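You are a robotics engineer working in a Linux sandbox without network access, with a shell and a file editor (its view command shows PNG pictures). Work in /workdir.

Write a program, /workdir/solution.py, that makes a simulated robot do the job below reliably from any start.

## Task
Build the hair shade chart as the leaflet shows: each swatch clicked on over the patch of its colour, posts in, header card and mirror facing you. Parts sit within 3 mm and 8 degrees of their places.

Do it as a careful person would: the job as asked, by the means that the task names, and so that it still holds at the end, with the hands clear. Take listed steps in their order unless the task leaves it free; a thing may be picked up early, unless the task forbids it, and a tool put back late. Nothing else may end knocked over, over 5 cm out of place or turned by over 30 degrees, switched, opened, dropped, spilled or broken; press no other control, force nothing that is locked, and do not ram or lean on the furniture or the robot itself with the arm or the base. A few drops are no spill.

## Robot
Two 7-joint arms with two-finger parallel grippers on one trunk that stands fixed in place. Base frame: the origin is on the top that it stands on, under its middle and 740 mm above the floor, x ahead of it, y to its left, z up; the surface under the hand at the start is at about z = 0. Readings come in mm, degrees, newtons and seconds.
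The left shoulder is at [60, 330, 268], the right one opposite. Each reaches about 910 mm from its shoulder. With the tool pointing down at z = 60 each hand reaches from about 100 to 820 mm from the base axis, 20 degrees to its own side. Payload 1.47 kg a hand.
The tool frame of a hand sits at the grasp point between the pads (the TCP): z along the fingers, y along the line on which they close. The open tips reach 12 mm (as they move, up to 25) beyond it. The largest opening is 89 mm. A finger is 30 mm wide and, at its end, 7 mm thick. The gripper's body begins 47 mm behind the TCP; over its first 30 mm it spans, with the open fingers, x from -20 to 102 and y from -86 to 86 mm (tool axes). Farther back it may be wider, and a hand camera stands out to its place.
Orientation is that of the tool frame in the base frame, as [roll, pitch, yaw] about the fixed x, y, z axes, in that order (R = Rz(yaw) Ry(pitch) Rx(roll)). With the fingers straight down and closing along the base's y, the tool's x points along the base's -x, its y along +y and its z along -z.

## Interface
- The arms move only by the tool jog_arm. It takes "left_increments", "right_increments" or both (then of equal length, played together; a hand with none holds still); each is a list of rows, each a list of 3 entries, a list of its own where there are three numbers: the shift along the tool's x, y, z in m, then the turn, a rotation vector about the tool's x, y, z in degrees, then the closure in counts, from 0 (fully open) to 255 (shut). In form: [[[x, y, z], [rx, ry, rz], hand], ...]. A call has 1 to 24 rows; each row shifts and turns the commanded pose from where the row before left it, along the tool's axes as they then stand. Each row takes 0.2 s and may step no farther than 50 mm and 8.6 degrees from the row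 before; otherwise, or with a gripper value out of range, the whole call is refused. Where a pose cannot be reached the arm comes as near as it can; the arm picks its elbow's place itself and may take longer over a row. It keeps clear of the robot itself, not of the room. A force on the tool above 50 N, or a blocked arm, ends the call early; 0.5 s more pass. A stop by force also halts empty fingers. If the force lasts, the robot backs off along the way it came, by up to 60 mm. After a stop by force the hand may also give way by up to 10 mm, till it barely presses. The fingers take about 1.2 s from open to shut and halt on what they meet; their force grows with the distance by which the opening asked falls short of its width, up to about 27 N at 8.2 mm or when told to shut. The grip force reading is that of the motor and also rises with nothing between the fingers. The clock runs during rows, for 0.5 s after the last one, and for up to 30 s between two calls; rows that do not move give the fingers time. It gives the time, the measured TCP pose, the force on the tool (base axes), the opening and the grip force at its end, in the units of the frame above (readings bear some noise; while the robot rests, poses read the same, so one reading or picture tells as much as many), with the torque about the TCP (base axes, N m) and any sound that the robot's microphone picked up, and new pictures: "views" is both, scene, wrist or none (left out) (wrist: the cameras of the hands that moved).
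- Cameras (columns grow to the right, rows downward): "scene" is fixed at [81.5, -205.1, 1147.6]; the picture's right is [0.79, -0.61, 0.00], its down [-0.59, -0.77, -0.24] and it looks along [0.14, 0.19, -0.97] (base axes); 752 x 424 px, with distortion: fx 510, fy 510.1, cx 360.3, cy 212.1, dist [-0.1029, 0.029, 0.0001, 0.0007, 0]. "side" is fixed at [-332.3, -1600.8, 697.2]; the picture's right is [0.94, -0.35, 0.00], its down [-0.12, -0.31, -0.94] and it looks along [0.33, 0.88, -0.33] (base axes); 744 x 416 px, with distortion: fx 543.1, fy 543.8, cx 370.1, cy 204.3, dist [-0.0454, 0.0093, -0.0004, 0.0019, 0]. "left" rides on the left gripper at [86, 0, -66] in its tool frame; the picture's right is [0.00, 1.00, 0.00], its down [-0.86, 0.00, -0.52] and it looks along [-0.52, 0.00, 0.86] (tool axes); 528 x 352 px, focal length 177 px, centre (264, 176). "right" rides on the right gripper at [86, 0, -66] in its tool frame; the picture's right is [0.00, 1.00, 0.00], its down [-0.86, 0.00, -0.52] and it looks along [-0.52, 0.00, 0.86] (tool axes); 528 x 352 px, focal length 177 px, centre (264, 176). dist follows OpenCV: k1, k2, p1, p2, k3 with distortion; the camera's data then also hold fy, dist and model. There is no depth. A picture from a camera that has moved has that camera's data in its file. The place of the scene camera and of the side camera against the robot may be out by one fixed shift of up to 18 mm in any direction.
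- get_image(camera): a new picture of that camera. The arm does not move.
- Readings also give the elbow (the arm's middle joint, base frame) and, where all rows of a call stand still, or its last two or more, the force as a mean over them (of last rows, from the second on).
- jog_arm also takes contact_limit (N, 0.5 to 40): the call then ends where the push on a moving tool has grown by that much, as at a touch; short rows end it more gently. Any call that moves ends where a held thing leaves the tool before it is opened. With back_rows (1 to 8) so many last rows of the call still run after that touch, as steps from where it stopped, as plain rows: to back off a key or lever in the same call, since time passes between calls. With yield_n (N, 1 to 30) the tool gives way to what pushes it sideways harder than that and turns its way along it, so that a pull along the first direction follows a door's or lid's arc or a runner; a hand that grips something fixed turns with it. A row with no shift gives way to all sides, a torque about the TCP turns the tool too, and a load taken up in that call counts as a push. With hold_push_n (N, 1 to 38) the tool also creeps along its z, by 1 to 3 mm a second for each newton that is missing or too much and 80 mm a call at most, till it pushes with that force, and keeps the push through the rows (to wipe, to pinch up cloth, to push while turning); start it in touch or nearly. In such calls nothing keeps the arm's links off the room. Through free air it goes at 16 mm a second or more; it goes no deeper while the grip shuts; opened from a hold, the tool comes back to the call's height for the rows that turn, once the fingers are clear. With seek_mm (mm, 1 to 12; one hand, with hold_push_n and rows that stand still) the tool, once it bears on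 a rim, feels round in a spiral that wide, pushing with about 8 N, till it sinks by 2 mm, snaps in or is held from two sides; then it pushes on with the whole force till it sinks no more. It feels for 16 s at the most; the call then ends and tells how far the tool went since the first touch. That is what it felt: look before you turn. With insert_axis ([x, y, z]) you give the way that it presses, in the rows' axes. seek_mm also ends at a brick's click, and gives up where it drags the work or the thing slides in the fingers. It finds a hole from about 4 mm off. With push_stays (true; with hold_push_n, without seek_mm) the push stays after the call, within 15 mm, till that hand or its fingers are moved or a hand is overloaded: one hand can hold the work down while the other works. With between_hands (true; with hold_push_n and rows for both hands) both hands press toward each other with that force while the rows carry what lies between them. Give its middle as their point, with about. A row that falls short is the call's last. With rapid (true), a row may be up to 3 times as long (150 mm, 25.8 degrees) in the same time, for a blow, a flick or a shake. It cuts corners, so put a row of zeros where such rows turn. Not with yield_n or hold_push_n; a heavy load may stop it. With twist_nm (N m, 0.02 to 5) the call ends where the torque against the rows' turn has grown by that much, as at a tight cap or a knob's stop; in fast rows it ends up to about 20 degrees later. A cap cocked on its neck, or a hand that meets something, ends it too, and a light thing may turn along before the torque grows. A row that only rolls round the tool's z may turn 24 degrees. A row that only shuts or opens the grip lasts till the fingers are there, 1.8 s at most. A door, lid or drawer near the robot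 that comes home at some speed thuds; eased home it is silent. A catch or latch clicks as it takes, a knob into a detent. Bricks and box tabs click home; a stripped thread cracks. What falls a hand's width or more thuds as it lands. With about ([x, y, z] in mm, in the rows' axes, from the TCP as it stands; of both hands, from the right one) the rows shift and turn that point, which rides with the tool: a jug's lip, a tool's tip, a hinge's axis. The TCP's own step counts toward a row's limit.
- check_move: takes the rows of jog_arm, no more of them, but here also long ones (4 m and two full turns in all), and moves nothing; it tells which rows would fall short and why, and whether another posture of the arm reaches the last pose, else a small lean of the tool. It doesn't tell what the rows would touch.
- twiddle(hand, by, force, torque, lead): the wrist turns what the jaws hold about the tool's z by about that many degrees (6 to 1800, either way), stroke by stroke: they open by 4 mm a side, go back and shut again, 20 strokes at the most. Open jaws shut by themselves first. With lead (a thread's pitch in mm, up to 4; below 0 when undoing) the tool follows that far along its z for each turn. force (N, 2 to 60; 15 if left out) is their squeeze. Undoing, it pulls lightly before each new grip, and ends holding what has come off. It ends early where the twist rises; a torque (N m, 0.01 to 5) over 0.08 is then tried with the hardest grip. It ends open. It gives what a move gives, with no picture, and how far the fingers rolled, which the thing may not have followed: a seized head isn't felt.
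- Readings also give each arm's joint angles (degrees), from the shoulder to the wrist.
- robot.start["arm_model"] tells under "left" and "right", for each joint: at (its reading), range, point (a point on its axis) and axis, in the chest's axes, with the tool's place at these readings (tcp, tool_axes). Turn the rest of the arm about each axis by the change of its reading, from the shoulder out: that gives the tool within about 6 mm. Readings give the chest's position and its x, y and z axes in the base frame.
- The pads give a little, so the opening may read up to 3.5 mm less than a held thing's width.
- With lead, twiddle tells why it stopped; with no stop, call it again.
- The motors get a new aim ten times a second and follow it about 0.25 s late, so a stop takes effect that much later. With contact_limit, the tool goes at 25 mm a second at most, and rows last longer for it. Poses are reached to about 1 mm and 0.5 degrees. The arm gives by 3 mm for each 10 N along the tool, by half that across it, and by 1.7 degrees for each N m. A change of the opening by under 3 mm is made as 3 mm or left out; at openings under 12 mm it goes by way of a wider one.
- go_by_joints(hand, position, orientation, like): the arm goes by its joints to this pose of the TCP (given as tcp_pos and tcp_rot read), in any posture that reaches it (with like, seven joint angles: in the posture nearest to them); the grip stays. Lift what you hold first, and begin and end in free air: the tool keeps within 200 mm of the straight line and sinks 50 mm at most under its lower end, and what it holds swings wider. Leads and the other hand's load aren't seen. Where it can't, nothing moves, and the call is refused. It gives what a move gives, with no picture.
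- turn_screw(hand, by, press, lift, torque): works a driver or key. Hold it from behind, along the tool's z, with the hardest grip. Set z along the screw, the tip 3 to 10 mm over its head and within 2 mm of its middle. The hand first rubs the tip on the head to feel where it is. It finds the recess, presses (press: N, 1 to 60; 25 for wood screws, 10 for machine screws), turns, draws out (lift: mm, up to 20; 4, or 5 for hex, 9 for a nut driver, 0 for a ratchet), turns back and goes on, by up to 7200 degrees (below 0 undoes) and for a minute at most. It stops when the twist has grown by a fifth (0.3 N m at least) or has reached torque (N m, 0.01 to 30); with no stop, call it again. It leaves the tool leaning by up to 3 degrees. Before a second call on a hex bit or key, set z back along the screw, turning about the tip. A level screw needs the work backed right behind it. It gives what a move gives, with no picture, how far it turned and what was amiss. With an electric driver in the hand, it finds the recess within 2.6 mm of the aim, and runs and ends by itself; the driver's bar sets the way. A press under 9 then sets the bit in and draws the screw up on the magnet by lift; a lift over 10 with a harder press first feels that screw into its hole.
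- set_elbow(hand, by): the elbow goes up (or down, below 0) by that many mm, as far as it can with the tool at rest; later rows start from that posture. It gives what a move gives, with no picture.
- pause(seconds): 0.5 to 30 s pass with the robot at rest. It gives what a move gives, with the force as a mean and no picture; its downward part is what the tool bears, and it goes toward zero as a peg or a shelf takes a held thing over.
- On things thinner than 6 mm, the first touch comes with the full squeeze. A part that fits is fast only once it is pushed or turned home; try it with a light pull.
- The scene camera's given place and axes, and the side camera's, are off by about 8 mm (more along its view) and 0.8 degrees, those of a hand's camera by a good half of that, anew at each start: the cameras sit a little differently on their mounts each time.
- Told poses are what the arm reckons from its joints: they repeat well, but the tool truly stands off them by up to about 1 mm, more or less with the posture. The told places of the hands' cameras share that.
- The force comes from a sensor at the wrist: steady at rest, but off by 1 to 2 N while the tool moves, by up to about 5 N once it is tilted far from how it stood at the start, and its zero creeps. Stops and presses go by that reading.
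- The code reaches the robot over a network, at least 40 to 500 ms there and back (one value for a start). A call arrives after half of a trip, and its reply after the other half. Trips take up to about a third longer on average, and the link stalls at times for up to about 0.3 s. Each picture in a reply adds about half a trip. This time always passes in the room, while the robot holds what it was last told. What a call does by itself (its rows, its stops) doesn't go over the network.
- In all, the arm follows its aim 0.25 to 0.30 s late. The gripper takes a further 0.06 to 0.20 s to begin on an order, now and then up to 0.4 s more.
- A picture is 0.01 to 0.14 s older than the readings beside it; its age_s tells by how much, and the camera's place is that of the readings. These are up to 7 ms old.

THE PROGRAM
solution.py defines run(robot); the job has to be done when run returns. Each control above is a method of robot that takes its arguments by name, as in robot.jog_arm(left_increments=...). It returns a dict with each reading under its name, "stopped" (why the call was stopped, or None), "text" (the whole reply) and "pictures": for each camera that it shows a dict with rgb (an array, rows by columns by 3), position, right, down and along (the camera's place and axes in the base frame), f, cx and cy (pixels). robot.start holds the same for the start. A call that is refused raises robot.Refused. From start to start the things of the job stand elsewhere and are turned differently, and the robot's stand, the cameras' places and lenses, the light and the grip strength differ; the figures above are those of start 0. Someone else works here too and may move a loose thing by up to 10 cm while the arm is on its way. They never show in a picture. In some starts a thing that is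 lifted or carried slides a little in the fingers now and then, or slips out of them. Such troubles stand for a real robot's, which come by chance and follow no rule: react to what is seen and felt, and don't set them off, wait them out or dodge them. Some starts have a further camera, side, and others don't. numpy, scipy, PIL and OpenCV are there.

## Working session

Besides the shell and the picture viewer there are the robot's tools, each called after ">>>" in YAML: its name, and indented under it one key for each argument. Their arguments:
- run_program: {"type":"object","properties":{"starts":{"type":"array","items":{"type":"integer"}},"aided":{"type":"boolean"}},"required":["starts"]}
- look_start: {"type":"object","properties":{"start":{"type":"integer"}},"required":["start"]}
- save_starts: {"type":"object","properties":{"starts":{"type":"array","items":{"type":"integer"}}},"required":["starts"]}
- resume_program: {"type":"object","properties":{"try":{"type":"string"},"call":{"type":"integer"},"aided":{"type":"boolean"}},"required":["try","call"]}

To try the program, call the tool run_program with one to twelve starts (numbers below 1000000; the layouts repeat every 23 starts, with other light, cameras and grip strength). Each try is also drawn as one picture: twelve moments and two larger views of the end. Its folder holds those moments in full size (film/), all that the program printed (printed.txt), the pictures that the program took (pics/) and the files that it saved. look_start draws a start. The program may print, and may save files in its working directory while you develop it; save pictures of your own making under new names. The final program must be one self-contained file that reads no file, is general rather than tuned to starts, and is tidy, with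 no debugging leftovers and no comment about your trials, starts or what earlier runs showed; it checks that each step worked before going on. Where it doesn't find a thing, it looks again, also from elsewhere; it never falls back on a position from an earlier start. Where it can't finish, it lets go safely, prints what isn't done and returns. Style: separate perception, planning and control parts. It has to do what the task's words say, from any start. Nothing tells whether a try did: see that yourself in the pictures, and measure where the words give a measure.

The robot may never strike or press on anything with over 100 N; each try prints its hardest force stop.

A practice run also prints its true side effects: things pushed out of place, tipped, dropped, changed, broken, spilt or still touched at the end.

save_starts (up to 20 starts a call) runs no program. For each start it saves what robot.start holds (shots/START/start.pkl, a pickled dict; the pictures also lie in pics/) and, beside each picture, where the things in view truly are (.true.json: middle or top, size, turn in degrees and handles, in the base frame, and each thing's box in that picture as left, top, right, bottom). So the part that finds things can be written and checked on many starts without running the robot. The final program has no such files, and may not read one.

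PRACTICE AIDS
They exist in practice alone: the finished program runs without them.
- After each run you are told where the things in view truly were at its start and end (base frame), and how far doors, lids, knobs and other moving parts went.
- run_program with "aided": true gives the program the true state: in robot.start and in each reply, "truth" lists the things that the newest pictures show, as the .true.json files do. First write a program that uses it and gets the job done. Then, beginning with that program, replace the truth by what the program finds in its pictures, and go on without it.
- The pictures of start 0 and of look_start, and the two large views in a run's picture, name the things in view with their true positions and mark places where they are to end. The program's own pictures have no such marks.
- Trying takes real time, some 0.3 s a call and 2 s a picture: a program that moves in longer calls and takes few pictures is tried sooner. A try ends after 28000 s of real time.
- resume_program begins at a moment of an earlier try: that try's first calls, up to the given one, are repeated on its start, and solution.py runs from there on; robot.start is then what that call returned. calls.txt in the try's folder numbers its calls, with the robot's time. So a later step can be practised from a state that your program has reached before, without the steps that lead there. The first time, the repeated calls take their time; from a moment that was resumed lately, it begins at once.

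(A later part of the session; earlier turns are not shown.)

```bash
cd /workdir && ls -la . src dev && wc -l src/*.py && cat src/a_head.py src/b_shapes.py
```

```text
.:
total 160
drwxr-xr-x   9 agent agent   4096 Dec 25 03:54 .
drwxr-xr-x  22 root  root    4096 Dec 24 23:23 ..
drwxr-xr-x   5 agent agent   4096 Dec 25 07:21 dev
drwxr-xr-x   2 agent agent   4096 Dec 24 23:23 pics
drwxr-xr-x 106 agent agent   4096 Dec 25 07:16 runs
drwxr-xr-x  27 agent agent   4096 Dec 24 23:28 shots
-rw-r--r--   1 agent agent 116156 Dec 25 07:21 solution.py
drwxr-xr-x   2 agent agent   4096 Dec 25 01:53 src
drwxr-xr-x   3 agent agent   4096 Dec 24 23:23 start0
drwxr-xr-x   2 agent agent   4096 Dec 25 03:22 v

dev:
total 400
drwxr-xr-x 5 agent agent   4096 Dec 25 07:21 .
drwxr-xr-x 9 agent agent   4096 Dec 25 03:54 ..
-rw-r--r-- 1 agent agent   3964 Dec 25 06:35 ba.py
-rw-r--r-- 1 agent agent   1711 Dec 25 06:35 base0.py
-rw-r--r-- 1 agent agent    801 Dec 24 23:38 board.pkl
-rwxr-xr-x 1 agent agent    475 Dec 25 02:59 brief.sh
-rwxr-xr-x 1 agent agent    238 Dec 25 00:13 build.sh
-rw-r--r-- 1 agent agent    700 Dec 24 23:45 cal0.pkl
-rw-r--r-- 1 agent agent   1941 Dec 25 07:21 cases.py
-rw-r--r-- 1 agent agent   1156 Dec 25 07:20 drops.py
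-rw-r--r-- 1 agent agent    495 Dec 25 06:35 ed.py
-rw-r--r-- 1 agent agent   4504 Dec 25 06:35 ex.py
-rw-r--r-- 1 agent agent  12284 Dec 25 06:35 ex2.py
-rw-r--r-- 1 agent agent  12315 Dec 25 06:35 exbase.py
-rw-r--r-- 1 agent agent   1332 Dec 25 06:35 fake.py
-rw-r--r-- 1 agent agent   9048 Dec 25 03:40 fallen.pkl
-rw-r--r-- 1 agent agent   1077 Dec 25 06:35 geo.py
-rw-r--r-- 1 agent agent    119 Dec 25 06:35 judge.py
-rw-r--r-- 1 agent agent   1441 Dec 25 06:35 kin0.py
-rw-r--r-- 1 agent agent 110236 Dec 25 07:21 lib.py
-rw-r--r-- 1 agent agent   2198 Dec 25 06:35 m_arm.py
-rw-r--r-- 1 agent agent   1257 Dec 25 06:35 m_board.py
-rw-r--r-- 1 agent agent   1690 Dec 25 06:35 m_board2.py
-rw-r--r-- 1 agent agent    809 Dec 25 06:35 m_mast.py
-rw-r--r-- 1 agent agent   1866 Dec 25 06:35 m_parts.py
-rw-r--r-- 1 agent agent   3795 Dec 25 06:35 m_parts2.py
-rw-r--r-- 1 agent agent   5600 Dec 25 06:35 m_parts3.py
-rw-r--r-- 1 agent agent    748 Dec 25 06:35 sheet.py
-rw-r--r-- 1 agent agent    329 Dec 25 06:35 show.py
drwxr-xr-x 2 agent agent   4096 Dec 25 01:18 src_bak1
drwxr-xr-x 2 agent agent   4096 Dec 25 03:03 src_bak2
drwxr-xr-x 2 agent agent   4096 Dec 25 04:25 src_bak3
-rwxr-xr-x 1 agent agent    464 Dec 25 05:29 story.sh
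-rw-r--r-- 1 agent agent   1005 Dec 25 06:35 t1.py
-rw-r--r-- 1 agent agent   2728 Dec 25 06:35 t2.py
-rw-r--r-- 1 agent agent    951 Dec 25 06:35 t3.py
-rw-r--r-- 1 agent agent   1272 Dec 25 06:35 t4.py
-rw-r--r-- 1 agent agent   1369 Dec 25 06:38 t_cands.py
-rw-r--r-- 1 agent agent   1575 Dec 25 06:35 t_card.py
-rw-r--r-- 1 agent agent    600 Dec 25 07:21 t_dropcard.py
-rw-r--r-- 1 agent agent   1521 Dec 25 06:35 t_fallen.py
-rw-r--r-- 1 agent agent    785 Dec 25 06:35 t_map.py
-rw-r--r-- 1 agent agent   2138 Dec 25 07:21 t_mover.py
-rw-r--r-- 1 agent agent   3371 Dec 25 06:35 t_moves.py
-rw-r--r-- 1 agent agent   1062 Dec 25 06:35 t_none.py
-rw-r--r-- 1 agent agent    752 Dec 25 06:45 t_parts.py
-rw-r--r-- 1 agent agent   1971 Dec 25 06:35 t_plan.py
-rw-r--r-- 1 agent agent   1582 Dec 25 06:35 t_plan2.py
-rw-r--r-- 1 agent agent    950 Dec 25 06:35 t_probe.py
-rw-r--r-- 1 agent agent   1275 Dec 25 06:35 t_recover.py
-rw-r--r-- 1 agent agent   1407 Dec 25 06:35 t_self.py
-rw-r--r-- 1 agent agent    349 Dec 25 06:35 t_self2.py
-rw-r--r-- 1 agent agent   1721 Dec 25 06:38 t_survey.py
-rw-r--r-- 1 agent agent   1248 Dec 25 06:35 t_table.py
-rw-r--r-- 1 agent agent    494 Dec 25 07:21 t_tight.py
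-rw-r--r-- 1 agent agent   1770 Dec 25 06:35 t_wedge.py
-rw-r--r-- 1 agent agent   2867 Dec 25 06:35 t_why.py
-rw-r--r-- 1 agent agent   1756 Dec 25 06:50 tail_carddrop.py
-rw-r--r-- 1 agent agent   2513 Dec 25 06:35 tail_drop.py
-rw-r--r-- 1 agent agent   5920 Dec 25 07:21 tail_log.py
-rw-r--r-- 1 agent agent   1300 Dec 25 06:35 tail_slip.py
-rw-r--r-- 1 agent agent   2308 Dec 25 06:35 tail_survey.py
-rw-r--r-- 1 agent agent   2047 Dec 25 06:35 tail_x.py
-rw-r--r-- 1 agent agent   1454 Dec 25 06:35 tlib.py

src:
total 140
drwxr-xr-x 2 agent agent  4096 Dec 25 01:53 .
drwxr-xr-x 9 agent agent  4096 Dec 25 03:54 ..
-rw-r--r-- 1 agent agent  6993 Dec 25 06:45 a_head.py
-rw-r--r-- 1 agent agent  5483 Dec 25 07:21 b_shapes.py
-rw-r--r-- 1 agent agent  7959 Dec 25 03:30 c_picture.py
-rw-r--r-- 1 agent agent  8298 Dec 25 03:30 c_search.py
-rw-r--r-- 1 agent agent  4629 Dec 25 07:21 d_world.py
-rw-r--r-- 1 agent agent 11933 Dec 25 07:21 d_xfind.py
-rw-r--r-- 1 agent agent  6063 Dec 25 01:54 e_planning.py
-rw-r--r-- 1 agent agent  9416 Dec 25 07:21 f_planner.py
-rw-r--r-- 1 agent agent 16753 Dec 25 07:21 g_grips.py
-rw-r--r-- 1 agent agent  7397 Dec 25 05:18 h_control.py
-rw-r--r-- 1 agent agent 10502 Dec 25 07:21 i_lookout.py
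-rw-r--r-- 1 agent agent 14810 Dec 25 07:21 j_job.py
   174 src/a_head.py
    99 src/b_shapes.py
   151 src/c_picture.py
   141 src/c_search.py
   100 src/d_world.py
   212 src/d_xfind.py
   110 src/e_planning.py
   160 src/f_planner.py
   295 src/g_grips.py
   157 src/h_control.py
   206 src/i_lookout.py
   317 src/j_job.py
  2122 total
"""Assemble the hair shade chart with a two-armed robot.

The order is the leaflet's: back row of swatches, front row, the two posts, the
header card, the mirror.  The file has five parts: geometry, shapes, perception,
planning and control, with the job itself at the end.

Lengths are in mm and angles in degrees.  A pose is a 4 x 4 matrix.  The frames
of the board and of its parts have x to the right, y to the back and z up, with
the origin on the underside.
"""
from contextlib import suppress
from copy import copy
from dataclasses import dataclass, replace
from operator import itemgetter

import cv2
import numpy as np
from scipy.optimize import linear_sum_assignment
from scipy.sparse.csgraph import dijkstra
from scipy.spatial import ConvexHull
from scipy.spatial.distance import cdist
from scipy.spatial.transform import Rotation

# =============================================================================
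# Geometry
# =============================================================================


def shift(x=0.0, y=0.0, z=0.0):
    pose = np.eye(4)
    pose[:3, 3] = x, y, z
    return pose


def twist(step):
    """The pose for a shift (first three) and a rotation vector (last three)."""
    pose = shift(*step[:3])
    pose[:3, :3] = cv2.Rodrigues(np.radians(np.array(step[3:], float)))[0]
    return pose


def untwist(pose):
    return np.r_[pose[:3, 3], Rotation.from_matrix(pose[:3, :3]).as_rotvec(degrees=True)]


def turn(x=0.0, y=0.0, z=0.0):
    return twist([0, 0, 0, x, y, z])


def flat(x, y, yaw):
    return twist([x, y, 0, 0, 0, yaw])


def inverse(pose):
    back = np.eye(4)
    back[:3, :3] = pose[:3, :3].T
    back[:3, 3] = -pose[:3, :3].T @ pose[:3, 3]
    return back


def carry(pose, points):
    return np.asarray(points, float) @ pose[:3, :3].T + pose[:3, 3]


def heading(pose):
    return np.degrees(np.arctan2(pose[1, 0], pose[0, 0]))


def apart(first, second):
    """Distance and angle between two poses."""
    step = untwist(inverse(first) @ second)
    return np.linalg.norm(step[:3]), np.linalg.norm(step[3:])


def alike(first, second, distance, angle):
    return bool(np.less(apart(first, second), (distance, angle)).all())


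def unit(vectors):
    return vectors / (np.linalg.norm(vectors, axis=-1, keepdims=True) + 1e-12)


def grid(*axes):
    """All combinations of the axes' values, one in each row."""
    return np.stack(np.meshgrid(*axes, indexing='ij'), -1).reshape(-1, len(axes)).astype(float)


def circle(radius, count):
    angles = np.linspace(0, 2 * np.pi, count, endpoint=False)
    return radius * np.c_[np.cos(angles), np.sin(angles)]


def block(xs, ys, zs):
    """Corners of a box; a single number stands for a size about zero."""
    return grid(*[(-side / 2, side / 2) if np.isscalar(side) else side for side in (xs, ys, zs)])


class Piece:
    """A convex body.

    Its edges show in a picture as 'outline' (against the background only), as
    'creases' (wherever they face the camera), as 'top' (those of the upper
    face), as 'bottom' (those of the lower face, from below) or not at all (None).
    """

    def __init__(self, corners, shows='outline'):
        self.corners, self.shows = np.asarray(corners, float), shows
        self.low, self.high = self.corners.min(0), self.corners.max(0)
        hull = ConvexHull(self.corners)
        self.planes = hull.equations[np.unique(hull.equations.round(5) + 0.0, axis=0, return_index=True)[1]]
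        self.edges = []
        for face, neighbours in enumerate(hull.neighbors):
            for opposite, other in enumerate(neighbours):
                normals = hull.equations[[face, other], :3]
                if face < other and normals[0] @ normals[1] < 0.9999:
                    self.edges.append((self.corners[np.delete(hull.simplices[face], opposite)], normals))

    def entry(self, origin, rays):
        """How far along each ray it enters the piece; infinite for a miss."""
        slope = rays @ self.planes[:, :3].T
        reach = -(self.planes[:, :3] @ origin + self.planes[:, 3]) / np.where(slope == 0, 1e-12, slope)
        enters = np.where(slope < 0, reach, 0).max(-1)
        leaves = np.where(slope >= 0, reach, np.inf).min(-1)
        return np.where(enters < leaves, enters, np.inf)

    def gap(self, points):
        """The distance of points from the piece: exact for a box, else a lower bound."""
        by_faces = (points @ self.planes[:, :3].T + self.planes[:, 3]).max(-1)
        by_box = np.linalg.norm(points - points.clip(self.low, self.high), axis=-1)
        return np.where(by_faces > 0, np.maximum(by_faces, by_box), by_faces)


class Solid:
    """A rigid shape made of convex pieces, with sample points in its body and along its edges."""

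    def __init__(self, *pieces, spacing=2.0):
        self.pieces = pieces
        self.corners = np.concatenate([piece.corners for piece in pieces])
        self.low, self.high = self.corners.min(0), self.corners.max(0)
        self.middle = (self.low + self.high) / 2
        self.radius = np.linalg.norm(self.corners - self.middle, axis=1).max()
        inside = grid(*np.linspace(self.low, self.high, 11)[1:-1].T)
        self.body, samples = inside[self.gap(inside) < 0], []
        for piece in pieces:
            for (start, end), normals in piece.edges if piece.shows else ():
                length = np.linalg.norm(end - start)
                if piece.shows == 'bottom':
                    normals = normals[normals[:, 2] < -0.99].repeat(2, 0)
                if length < 2 or not len(normals) or (piece.shows == 'top' and normals[:, 2].max() < 0.99):
                    continue
                count = max(1, int(length / spacing) - 1)
                for share in np.arange(1, count + 1) / (count + 1):
                    samples.append(np.r_[start + share * (end - start), (end - start) / length,
                                         normals.ravel(), piece.shows == 'outline'])
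        self.samples = np.array(samples).reshape(-1, 13)

    def entry(self, origin, rays):
        return np.min([piece.entry(origin, rays) for piece in self.pieces], 0)

    def gap(self, points):
        return np.min([piece.gap(points) for piece in self.pieces], 0)

    def seen_edges(self, eye):
        """Points and directions of the edges that show from a place in the solid's frame."""
        points, along = self.samples[:, :3], self.samples[:, 3:6]
        first, second, outline = self.samples[:, 6:9], self.samples[:, 9:12], self.samples[:, 12] > 0
        sight = unit(eye - points)
        front = np.stack([(first * sight).sum(1), (second * sight).sum(1)])
        shown = (front.max(0) > 0.05) & (~outline | (front.min(0) < 0))
        points, along, outline = points[shown], along[shown], outline[shown]
        beside = points + np.where(outline, 1.0, 0.2)[:, None] * unit(first + second)[shown]
        depth = self.entry(eye, beside - eye)
        free = np.where(outline, np.isinf(depth), depth > 0.995)
        return points[free], along[free]


# =============================================================================
# Shapes
# =============================================================================

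BOARD_TOP = 18.0
SOCKET_FLOOR = 6.0
PEG_HEIGHT = 8.0
PEGS = [(x, y) for y in (38, -54) for x in (-100, -46, 8, 62)]  # back row first, left to right
PATCHES = [(x, y - 30) for x, y in PEGS]
POST_SOCKETS = [(-112, 100), (112, 100)]
MIRROR_SOCKET = (113.3, -27)
POST_HEIGHT = 104.0
GROOVE_FLOOR = 35.5
CARD_SEAT = shift(0, POST_SOCKETS[0][1], SOCKET_FLOOR + GROOVE_FLOOR)  # on the board
CARD_SLOT = shift(z=4)  # in the rack
DISC = shift(0, 9.7, 67) @ turn(x=-28)  # the mirror's disc in the mirror's frame


def mark(centre, width, depth, level):
    """A rectangle drawn on a level face."""
    return Piece(block(width, depth, (level - 1, level + 0.05)) + [*centre, 0], 'top')


def hair():
    sections = ((-13, 8, 4), (-30, 11.5, 6), (-43, 10, 5), (-58, 5.5, 3))
    return Piece([(x * wide, y, 8 + z * high) for y, wide, high in sections for x, z in circle(1, 8)], None)


def disc():
    return Piece(carry(DISC, [(x, y, z) for y in (-3, 3) for x, z in circle(29, 36)]))


SWATCH = Solid(Piece(block(26, 26, (0, 18)), 'creases'), mark((0, 0), 21.6, 21.6, 18),
               Piece(block(26, (-62, -13), (0, 3)), 'top'), hair(),
               Piece(block(26, (-62, -13), (0, 1)), 'bottom'), Piece(block(8.4, 14.4, (-0.05, 1)), 'bottom'))
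FOOT = Piece(block(29.6, 29.6, (0, 12)), 'creases')
POST = Solid(FOOT, Piece(block(20, (-8, -3), (10, POST_HEIGHT))),
             Piece(block(20, (3, 8), (10, POST_HEIGHT))), Piece(block(6, 7, (10, POST_HEIGHT)), None))
MIRROR = Solid(FOOT, Piece(block(14, 9, (10, 45))), disc())
CARD = Solid(Piece(block(216, 5, (0, 85)), 'creases'), spacing=4)
RACK = Solid(Piece(block(232, 28, (0, 16))), Piece(block(276, 24, (0, 2))), spacing=4)
LEAFLET = Solid(Piece([(x, y, z) for x in (-210, 210) for y, z in ((0, 5.5), (150, 265), (3, 0), (153, 262))]),
                Piece([(x, y, z) for x in (-210, 210) for y, z in ((10, 0), (150, 250), (193, 0))], None), spacing=8)
SLAB, EARS = Piece(block(276, 250, (0, BOARD_TOP)), 'top'), Piece(block(320, 24, (0, 3)), None)
BOARD = Solid(SLAB, EARS, *[mark(patch, 42, 22, BOARD_TOP) for patch in PATCHES],
              *[mark(socket, 33, 33, BOARD_TOP) for socket in POST_SOCKETS + [MIRROR_SOCKET]],
              *[Piece(block(8, 14, (BOARD_TOP, BOARD_TOP + PEG_HEIGHT)) + [*peg, 0], None) for peg in PEGS],
              spacing=4)
PART_COUNTS = {SWATCH: len(PEGS), POST: len(POST_SOCKETS), MIRROR: 1}

# The right arm stretched upright, from its foot: link, two ends and radius of each capsule.
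ARM_CAPSULES = (
    (0, (0, 0, 0), (0, 0, 0), 64), (0, (-70, 0, 20), (-70, 0, 20), 25), (0, (0, 0, 50), (0, 0, 210), 50),
    (1, (0, -5, 268), (0, -5, 268), 52),
    (2, (0, 72, 268), (0, 60, 340), 50), (2, (0, 35, 380), (0, 0, 430), 50),
    (3, (15, 0, 470), (52, 30, 561), 52),
    (4, (52, -15, 561), (52, -60, 561), 55), (4, (0, -55, 630), (-25, 0, 700), 46),
    (5, (-25, 0, 750), (-25, -50, 850), 42), (5, (-25, -50, 903), (-25, -50, 903), 42),
    (6, (-25, 10, 903), (-105, 0, 900), 45), (6, (-101, 0, 945), (-101, 0, 980), 42))
# Spheres (x, y, z, radius) about an arm's foot that the robot keeps its hands away from.
ARM_BASE = [(13, 0, z, 64) for z in (0, 35, 52, 69, 86)] + [(10, 0, z, 55) for z in (110, 140, 170, 200)]
# The camera mast between the arms: foot, bracket, pole and head.
MAST_CAPSULES = (((0, 0, 15), (0, 0, 15), 48), ((-110, 0, 85), (25, 0, 80), 33),
                 ((-20, 0, 120), (-165, 0, 700), 30), ((-140, 0, 760), (-150, 0, 880), 80))


def beads(start, end, radius):
    """Spheres (x, y, z, radius) that fill a capsule."""
    count = int(np.ceil(np.linalg.norm(np.subtract(end, start)) / max(radius, 6))) + 1
    return np.c_[np.linspace(start, end, count), np.full(count, radius)]


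def finger_tip(opening):
    """How far the fingers reach beyond the TCP."""
    return np.interp(opening, (0, 16, 26, 37, 54, 72, 89), (24.5, 25.5, 25.4, 24.7, 22.5, 18.4, 12.7))


def hand_spheres(opening):
    """Spheres (x, y, z, radius) that fill the hand, in the tool frame."""
    tip, half, knuckle = finger_tip(opening), opening / 2, 52 + 0.26 * opening
    side = [beads((-15, y, tip - 1), (15, y, tip - 1), 1) for y in (half + 1, half + 6)]
    side += [beads((x, half + 3.5, tip - 6), (x, half + 3.5, tip - 14), 3.5) for x in (-12.5, 0, 12.5)]
    side += [beads((x, half + 5.5, tip - 22), (x, half + 5.5, tip - 44), 5.5) for x in (-10.5, 10.5)]
    side += [beads((0, half + 14, tip - 46), (0, knuckle, tip - 77), 12),
             beads((0, knuckle - 6, tip - 90), (0, 40, -100), 12),
             np.array([(0, 30, -69, 24), (0, 22, -105, 32)])]
    side = np.concatenate(side)
    middle = [(0, 0, -69, 24), (0, 0, -140, 44), (-42, 0, -99, 26), (93, 0, -78, 26), (72, 0, -100, 16), (50, 0, -118, 16)]
    return np.concatenate([side, side * [1, -1, 1, 1], middle])


def hand_pieces(opening):
    """Corners of the convex pieces of the hand that its own camera sees, in the tool frame."""
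    tip, half, knuckle = finger_tip(opening), opening / 2, 52 + 0.26 * opening
    side = [block(32, (half, half + 7), (tip - 17, tip)), block(32, (half, half + 12), (tip - 50, tip - 17)),
            np.r_[block(28, (half + 2, half + 24), (tip - 50, tip - 38)), block(28, (14, knuckle + 14), (-70, -58))]]
    return side + [corners * [1, -1, 1] for corners in side] + [block(50, 112, (-80, -45))]
```

```bash
cd /workdir && cat src/c_picture.py src/c_search.py
```

```text
# =============================================================================
# Perception
# =============================================================================

LOOK_AXES = np.array([(1 / 3, 1, 0), (1 / 3, -1, -1), (1 / 3, 0, 1)], np.float32)


def look_of(rgb):
    """Lightness and two tints (red and blue against green), all as logarithms."""
    return np.log(np.asarray(rgb, np.float32) + 8) @ LOOK_AXES


def blur(image, width):
    """A wide Gaussian blur, done on a smaller copy."""
    small = cv2.resize(image, None, fx=0.25, fy=0.25, interpolation=cv2.INTER_AREA)
    return cv2.resize(cv2.GaussianBlur(small, (0, 0), width / 4), image.shape[1::-1])


def grow(mask, pixels):
    """A mask made wider, or narrower for a negative number."""
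    kernel = cv2.getStructuringElement(cv2.MORPH_ELLIPSE, (2 * abs(pixels) + 1,) * 2)
    return (cv2.dilate if pixels > 0 else cv2.erode)(mask.astype(np.uint8), kernel) > 0


def blocked(eye, rays, spheres):
    """Which of the unit rays from an eye meet one of the spheres that lie around it."""
    spheres = spheres[np.linalg.norm(spheres[:, :3] - eye, axis=1) > spheres[:, 3]]
    offsets = spheres[:, :3] - eye
    return (rays @ offsets.T > np.sqrt((offsets ** 2).sum(1) - spheres[:, 3] ** 2)).any(-1)


class Picture:
    """A picture with its camera, and with the parts of the robot that were in its way."""

    def __init__(self, shot, side, spheres, hand, error):
        self.side, self.spheres, self.hand = side, spheres, hand
        self.lens = np.array([(shot['f'], 0, shot['cx'] - 0.5), (0, shot.get('fy', shot['f']), shot['cy'] - 0.5),
                              (0, 0, 1)])
        self.rgb = np.asarray(shot['rgb'], np.float32)
        if 'dist' in shot:
            self.rgb = cv2.undistort(self.rgb, self.lens, np.array(shot['dist'], float))
        self.size = np.array(self.rgb.shape[1::-1])
        self.look = look_of(cv2.GaussianBlur(self.rgb, (0, 0), 0.7))
        self.told = shift(*shot['position'])
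        self.told[:3, :3] = Rotation.from_matrix(np.c_[shot['right'], shot['down'], shot['along']]).as_matrix()
        self.mount(error)

    def mount(self, error):
        """Correct the told place of the camera, and mask the robot."""
        self.pose = self.told @ error
        coarse = blocked(self.eye, unit(self.rays(4)), self.spheres).astype(np.uint8)
        self.hidden = grow(cv2.resize(coarse, tuple(self.size)), 4) | grow(self.cover(self.hand), 2)
        self.tell_table()

    @property
    def eye(self):
        return self.pose[:3, 3]

    def rays(self, stride):
        """The lines of sight of every so many pixels, in the base frame."""
        columns, rows = [np.arange((stride - 1) / 2, size, stride) for size in self.size]
        pixels = np.dstack([*np.meshgrid(columns, rows), np.ones((len(rows), len(columns)))])
        return pixels @ (self.pose[:3, :3] @ np.linalg.inv(self.lens)).T

    def ground(self, stride):
        """Where those lines meet the table's plane."""
        rays = self.rays(stride)
        return self.eye[:2] - self.eye[2] * rays[..., :2] / np.minimum(rays[..., 2:], -1e-3)

    def pixels(self, seen):
        """Pixels of points that are given in the camera's frame."""
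        return seen @ self.lens[:2].T / np.maximum(seen[..., 2:], 1.0)

    def project(self, points):
        return self.pixels(carry(inverse(self.pose), points))

    def sample(self, image, pixels, outside=0.0, method=cv2.INTER_LINEAR):
        """Values of an image at an array (rows, columns, 2) of pixels."""
        return cv2.remap(image, pixels.astype(np.float32), None, method, borderValue=[outside] * 3)

    def shows(self, pixels, cover=False):
        """Which pixels lie inside the picture, hidden neither by the robot nor by a mask."""
        inside = ((pixels > 3) & (pixels < self.size - 4)).all(-1)
        column, row = np.moveaxis(pixels.clip(0, self.size - 1).round().astype(int), -1, 0)
        return inside & ~(self.hidden | cover)[row, column]

    def cover(self, pieces):
        """The mask of convex pieces that are given by their corners."""
        mask = np.zeros(self.rgb.shape[:2], np.uint8)
        for corners in pieces:
            seen = carry(inverse(self.pose), corners)
            front, behind = seen[seen[:, 2] > 10], seen[seen[:, 2] <= 10]
            if len(front):
                cuts = [near + (front - near) * (10 - near[2]) / (front[:, 2:] - near[2]) for near in behind]
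                outline = cv2.convexHull((self.pixels(np.concatenate([front, *cuts])) * 8).astype(np.int32))
                cv2.fillConvexPoly(mask, outline, 1, shift=3)
        return mask > 0

    def silhouette(self, solid, pose):
        return self.cover([carry(pose, piece.corners) for piece in solid.pieces])

    def stand_out(self, bare, region, below, above):
        """Give each pixel a number from 0 (like a surface, of which some bare pixels are known) to 1 (something else).

        The surface's look is followed through shade and glare over a region.  A
        pixel's look may fall below it or rise above it by so much.
        """
        usual = np.median(self.look[bare], 0)
        for _ in range(3):
            weight = bare.astype(np.float32)
            off = self.look - (blur(self.look * weight[..., None], 16) + 0.05 * usual) / (blur(weight, 16)[..., None] + 0.05)
            distance = np.linalg.norm(off / np.where(off > 0, above, below), axis=-1).astype(np.float32)
            bare = grow(cv2.GaussianBlur(distance, (0, 0), 1.5) < 1.0, -1) & region
        return (distance - 1.1).clip(0, 1)

    def tell_table(self):
        """Find the table, the least red of the large surfaces, and how foreign to it each pixel is."""
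        smooth = cv2.GaussianBlur(self.look, (0, 0), 2)
        lit = ~self.hidden & grow(smooth[..., 0] > np.median(smooth[..., 0][~self.hidden]) - 0.9, -3)
        bare = grow(lit & (smooth[..., 1] < np.percentile(smooth[..., 1][lit], 3) + 0.04), -1)
        bare = bare if bare.any() else lit
        self.table = np.median(smooth[bare], 0)
        self.foreign = self.stand_out(bare, ~self.hidden, (0.6, 0.09, 0.08), (0.25, 0.045, 0.08))

    def likeness(self, colour):
        """How much each pixel looks like a colour that is given against the table's, from 0 to 1."""
        tolerance = np.array([0.7, 0.1, 0.1]) + np.multiply([0, 0.3, 0.3], np.linalg.norm(colour[1:]))
        return np.exp(-(((self.look - self.table - colour) / tolerance) ** 2).sum(-1)).astype(np.float32)

    def unexplained(self, things):
        """How foreign each pixel is to the table, or to the board's top, and where the known things account for that."""
        pieces = [(thing, piece, carry(thing.pose, piece.corners)) for thing in things for piece in thing.solid.pieces]
        covered = grow(self.cover([corners for _, _, corners in pieces]), 2)
        top = self.cover([carry(thing.pose, SLAB.corners[1::2]) for thing, piece, _ in pieces if piece is SLAB])
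        marked = self.cover([corners for _, piece, corners in pieces if piece not in (SLAB, EARS)])
        region = grow(top, -2) & ~grow(marked, 2) & ~self.hidden
        if region.sum() < 200:
            return self.foreign, covered
        bare = region & (np.abs(self.look - np.median(self.look[region], 0)) < (0.4, 0.06, 0.06)).all(-1)
        on_board = self.stand_out(bare, region, (0.6, 0.02, 0.06), (0.2, 0.06, 0.025))
        return np.where(grow(top, -2), on_board, self.foreign), covered & ~region

    def table_points(self):
        """Places on the largest stretches of bare table."""
        bare = grow((self.foreign < 0.2) & ~self.hidden, -4)
        count, labels, stats, _ = cv2.connectedComponentsWithStats(bare.astype(np.uint8))
        areas = stats[:, cv2.CC_STAT_AREA] * (np.arange(count) > 0)
        ground = self.ground(1)[(areas > max(1500, 0.2 * areas.max()))[labels]]
        return ground[np.linalg.norm(ground - self.eye[:2], axis=1) < 1.6 * self.eye[2]]


# ---- fitting a solid's edges ------------------------------------------------

def find_edges(picture, seen, along, reach):
    """For edge points in a camera's frame: their normals, how far along these an edge lies, and its strength."""
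    pixels = picture.pixels(seen)
    tangents = unit(picture.pixels(seen + 0.5 * along) - pixels)
    normals = tangents[:, ::-1] * [-1, 1]
    steps = np.arange(-reach - 1, reach + 1.01, 0.25)
    across = pixels[:, None] + steps[:, None] * normals[:, None]
    profiles = sum(picture.sample(picture.rgb, across + aside * tangents[:, None], method=cv2.INTER_CUBIC)
                   for aside in (-0.8, 0, 0.8)) / 3
    slopes, steps = np.linalg.norm(profiles[:, 6:] - profiles[:, :-6], axis=2), steps[4:-4]
    before, middle, after = slopes[:, :-2], slopes[:, 1:-1], slopes[:, 2:]
    peaks = np.where((middle > before) & (middle >= after), middle, 0)
    best = np.arange(len(seen)), (np.sqrt(peaks) * np.exp(-0.7 * (steps / reach) ** 2)).argmax(1)
    between = (before - after)[best] / np.minimum((before - 2 * middle + after)[best], -1e-6)
    return normals, steps[best[1]] + between.clip(-1, 1) / 8, peaks[best]


def edge_errors(solid, picture, cover, placing, numbers, free, reach):
    """For the edges that show: how they move with the free numbers, how far off they are, and how strong."""
    pose = placing(numbers, picture)
    points, along = solid.seen_edges(inverse(pose)[:3, 3])
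    shown = picture.shows(picture.pixels(carry(pose, points)), cover)
    if not shown.any():
        return np.zeros((0, len(free))), [], []
    points, seen = points[shown], carry(pose, points[shown])
    normals, miss, strength = find_edges(picture, seen, along[shown] @ pose[:3, :3].T, reach)
    nudged = [carry(placing(numbers + 0.01 * nudge, picture), points) for nudge in np.eye(len(numbers))[free]]
    return ((picture.pixels(np.array(nudged)) - picture.pixels(seen)) * normals).sum(-1).T / 0.01, miss, strength


def fit_edges(solid, pictures, placing, spread, reaches, others=(), restarts=0):
    """Fit some numbers so that a solid's edges lie on those in the pictures.

    placing(numbers, picture) is the solid's pose in the picture's camera frame,
    spread tells how far each number may be from zero, and reaches how many pixels
    away edges are sought in each round.  Edges under the other things are left
    out.  Gives the numbers and the share of the edges that were met.
    """
    spread, chance = np.asarray(spread, float), np.random.default_rng(0)
    free = np.flatnonzero(spread)
    stiffness = spread[free] ** -2.0
    covers = [grow(picture.cover([carry(thing.pose, piece.corners) for thing in others for piece in thing.solid.pieces]), 3)
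              for picture in pictures]

    def settle(numbers):
        for reach in reaches:
            errors = [edge_errors(solid, picture, cover, placing, numbers, free, reach) for picture, cover in zip(pictures, covers)]
            if sum(len(miss) for _, miss, _ in errors) < 12:
                return numbers, 0.0
            effect, miss, strength = map(np.concatenate, zip(*errors))
            step, clear = np.zeros(len(free)), strength > 9
            for _ in range(6):
                weights = clear / (1 + ((miss - effect @ step) / max(0.4, reach / 4)) ** 2)
                step = np.linalg.solve(effect.T @ (effect * weights[:, None]) + np.diag(stiffness),
                                       effect.T @ (weights * miss) - stiffness * numbers[free])
            numbers[free] += step
        return numbers, (clear & (np.abs(miss - effect @ step) < 0.8)).mean()

    best = settle(np.zeros(len(spread)))
    for _ in range(restarts):
        if best[1] < 0.88:
            best = max(best, settle(chance.normal(best[0] * chance.uniform(0.5, 1), spread)), key=lambda fit: fit[1])
    return best


SLIDING = (8, 8, 0, 0, 0, 8)  # how a thing on a level face may be off: x, y, z and turns about them
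ROUGH, FINE = (5, 4, 3, 2, 1.5, 1.5), (2.5, 2, 1.5, 1.5)


def refine(solid, pose, pictures, spread=SLIDING, reaches=ROUGH, frame=None, others=(), restarts=0):
    """A better pose, moved within a frame (else about the solid's middle), and the share of edges met."""
    frame = shift(*carry(pose, solid.middle)) if frame is None else frame
    within = inverse(frame) @ pose
    numbers, met = fit_edges(solid, pictures, lambda numbers, picture: inverse(picture.pose) @ frame @ twist(numbers) @ within,
                             spread, reaches, others, restarts)
    return frame @ twist(numbers) @ within, met


# ---- searching the table ----------------------------------------------------

class Area:
    """The table, or the part of it around a place, with what the pictures say about the space above it.

    Lines of sight that meet a known thing or miss the table say nothing.
    """

    def __init__(self, world, pictures, known, cell, around=None, colour=None):
        low, high = (world.outline.min(0), world.outline.max(0)) if around is None else (around[:2] - 220, around[:2] + 220)
        self.cell, self.layers = cell, {}
        self.places = np.dstack(np.meshgrid(*[np.arange(start, end, cell) for start, end in zip(low, high)]))
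        self.views = []
        for picture in pictures:
            ground = picture.ground(4)
            useful = (world.inside(ground) > 8) & (np.linalg.norm(ground - picture.eye[:2], axis=-1) < 2 * picture.eye[2])
            useful = cv2.resize(useful.astype(np.uint8), tuple(picture.size)) > 0
            foreign, covered = picture.unexplained(known) if colour is None else (picture.likeness(colour), False)
            foreign = cv2.GaussianBlur(foreign, (0, 0), 0.8)
            useful &= ~picture.hidden & ~(covered & (foreign > 0.1))
            self.views.append((picture, np.dstack([foreign, useful]).astype(np.float32)))

    def at(self, points):
        """For an array of points: how foreign the pictures look on average, and in the picture where they look least so."""
        total, count, least = np.zeros((3, *points.shape[:2]), np.float32)
        least += 2
        for picture, image in self.views:
            foreign, useful = np.moveaxis(picture.sample(image, picture.project(points)), -1, 0)
            useful = useful > 0.9
            total, count = total + foreign * useful, count + useful
            least = np.where(useful, np.minimum(least, foreign), least)
        return (total + 0.03) / (count + 0.1), np.where(count > 0, least, 0.3)

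    def layer(self, height):
        if height not in self.layers:
            self.layers[height] = self.at(np.dstack([self.places, np.full(self.places.shape[:2], height)]))
        return self.layers[height]

    def search(self, solid, heights, yaws, count, rest=np.eye(4)):
        """The likeliest poses of a solid that rests on the table: filled inside, bare around."""
        half = int((solid.radius + 6 * self.cell) / self.cell)
        patch = grid(*[np.arange(-half, half + 1) * self.cell] * 2)[:, ::-1]
        rest = shift(*-carry(rest, solid.middle)[:2]) @ rest
        scores = np.zeros((len(yaws), *self.places.shape[:2]), np.float32)
        for height in heights:
            mean, least = self.layer(height)
            gaps = solid.gap(carry(inverse(rest), np.c_[patch, np.full(len(patch), height)]))
            gaps = gaps.reshape(2 * half + 1, -1).astype(np.float32) / self.cell
            for score, yaw in zip(scores, yaws):
                turned = cv2.warpAffine(gaps, cv2.getRotationMatrix2D((half, half), -yaw, 1), gaps.shape, borderValue=99)
                inside, around = (turned < 0.2).astype(np.float32), ((turned > 1) & (turned < 4)).astype(np.float32)
                score += cv2.filter2D(mean, -1, inside / inside.sum(), borderType=cv2.BORDER_CONSTANT) / len(heights)
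                score -= cv2.filter2D(least, -1, around / around.sum(), borderType=cv2.BORDER_REPLICATE) / len(heights)
        found = []
        for _ in range(count):
            turn_index, row, column = np.unravel_index(scores.argmax(), scores.shape)
            found.append((scores[turn_index, row, column], flat(*self.places[row, column], yaws[turn_index]) @ rest))
            scores[:, np.linalg.norm(self.places - self.places[row, column], axis=-1) < max(22, solid.radius / 2)] = -1
        return found
```

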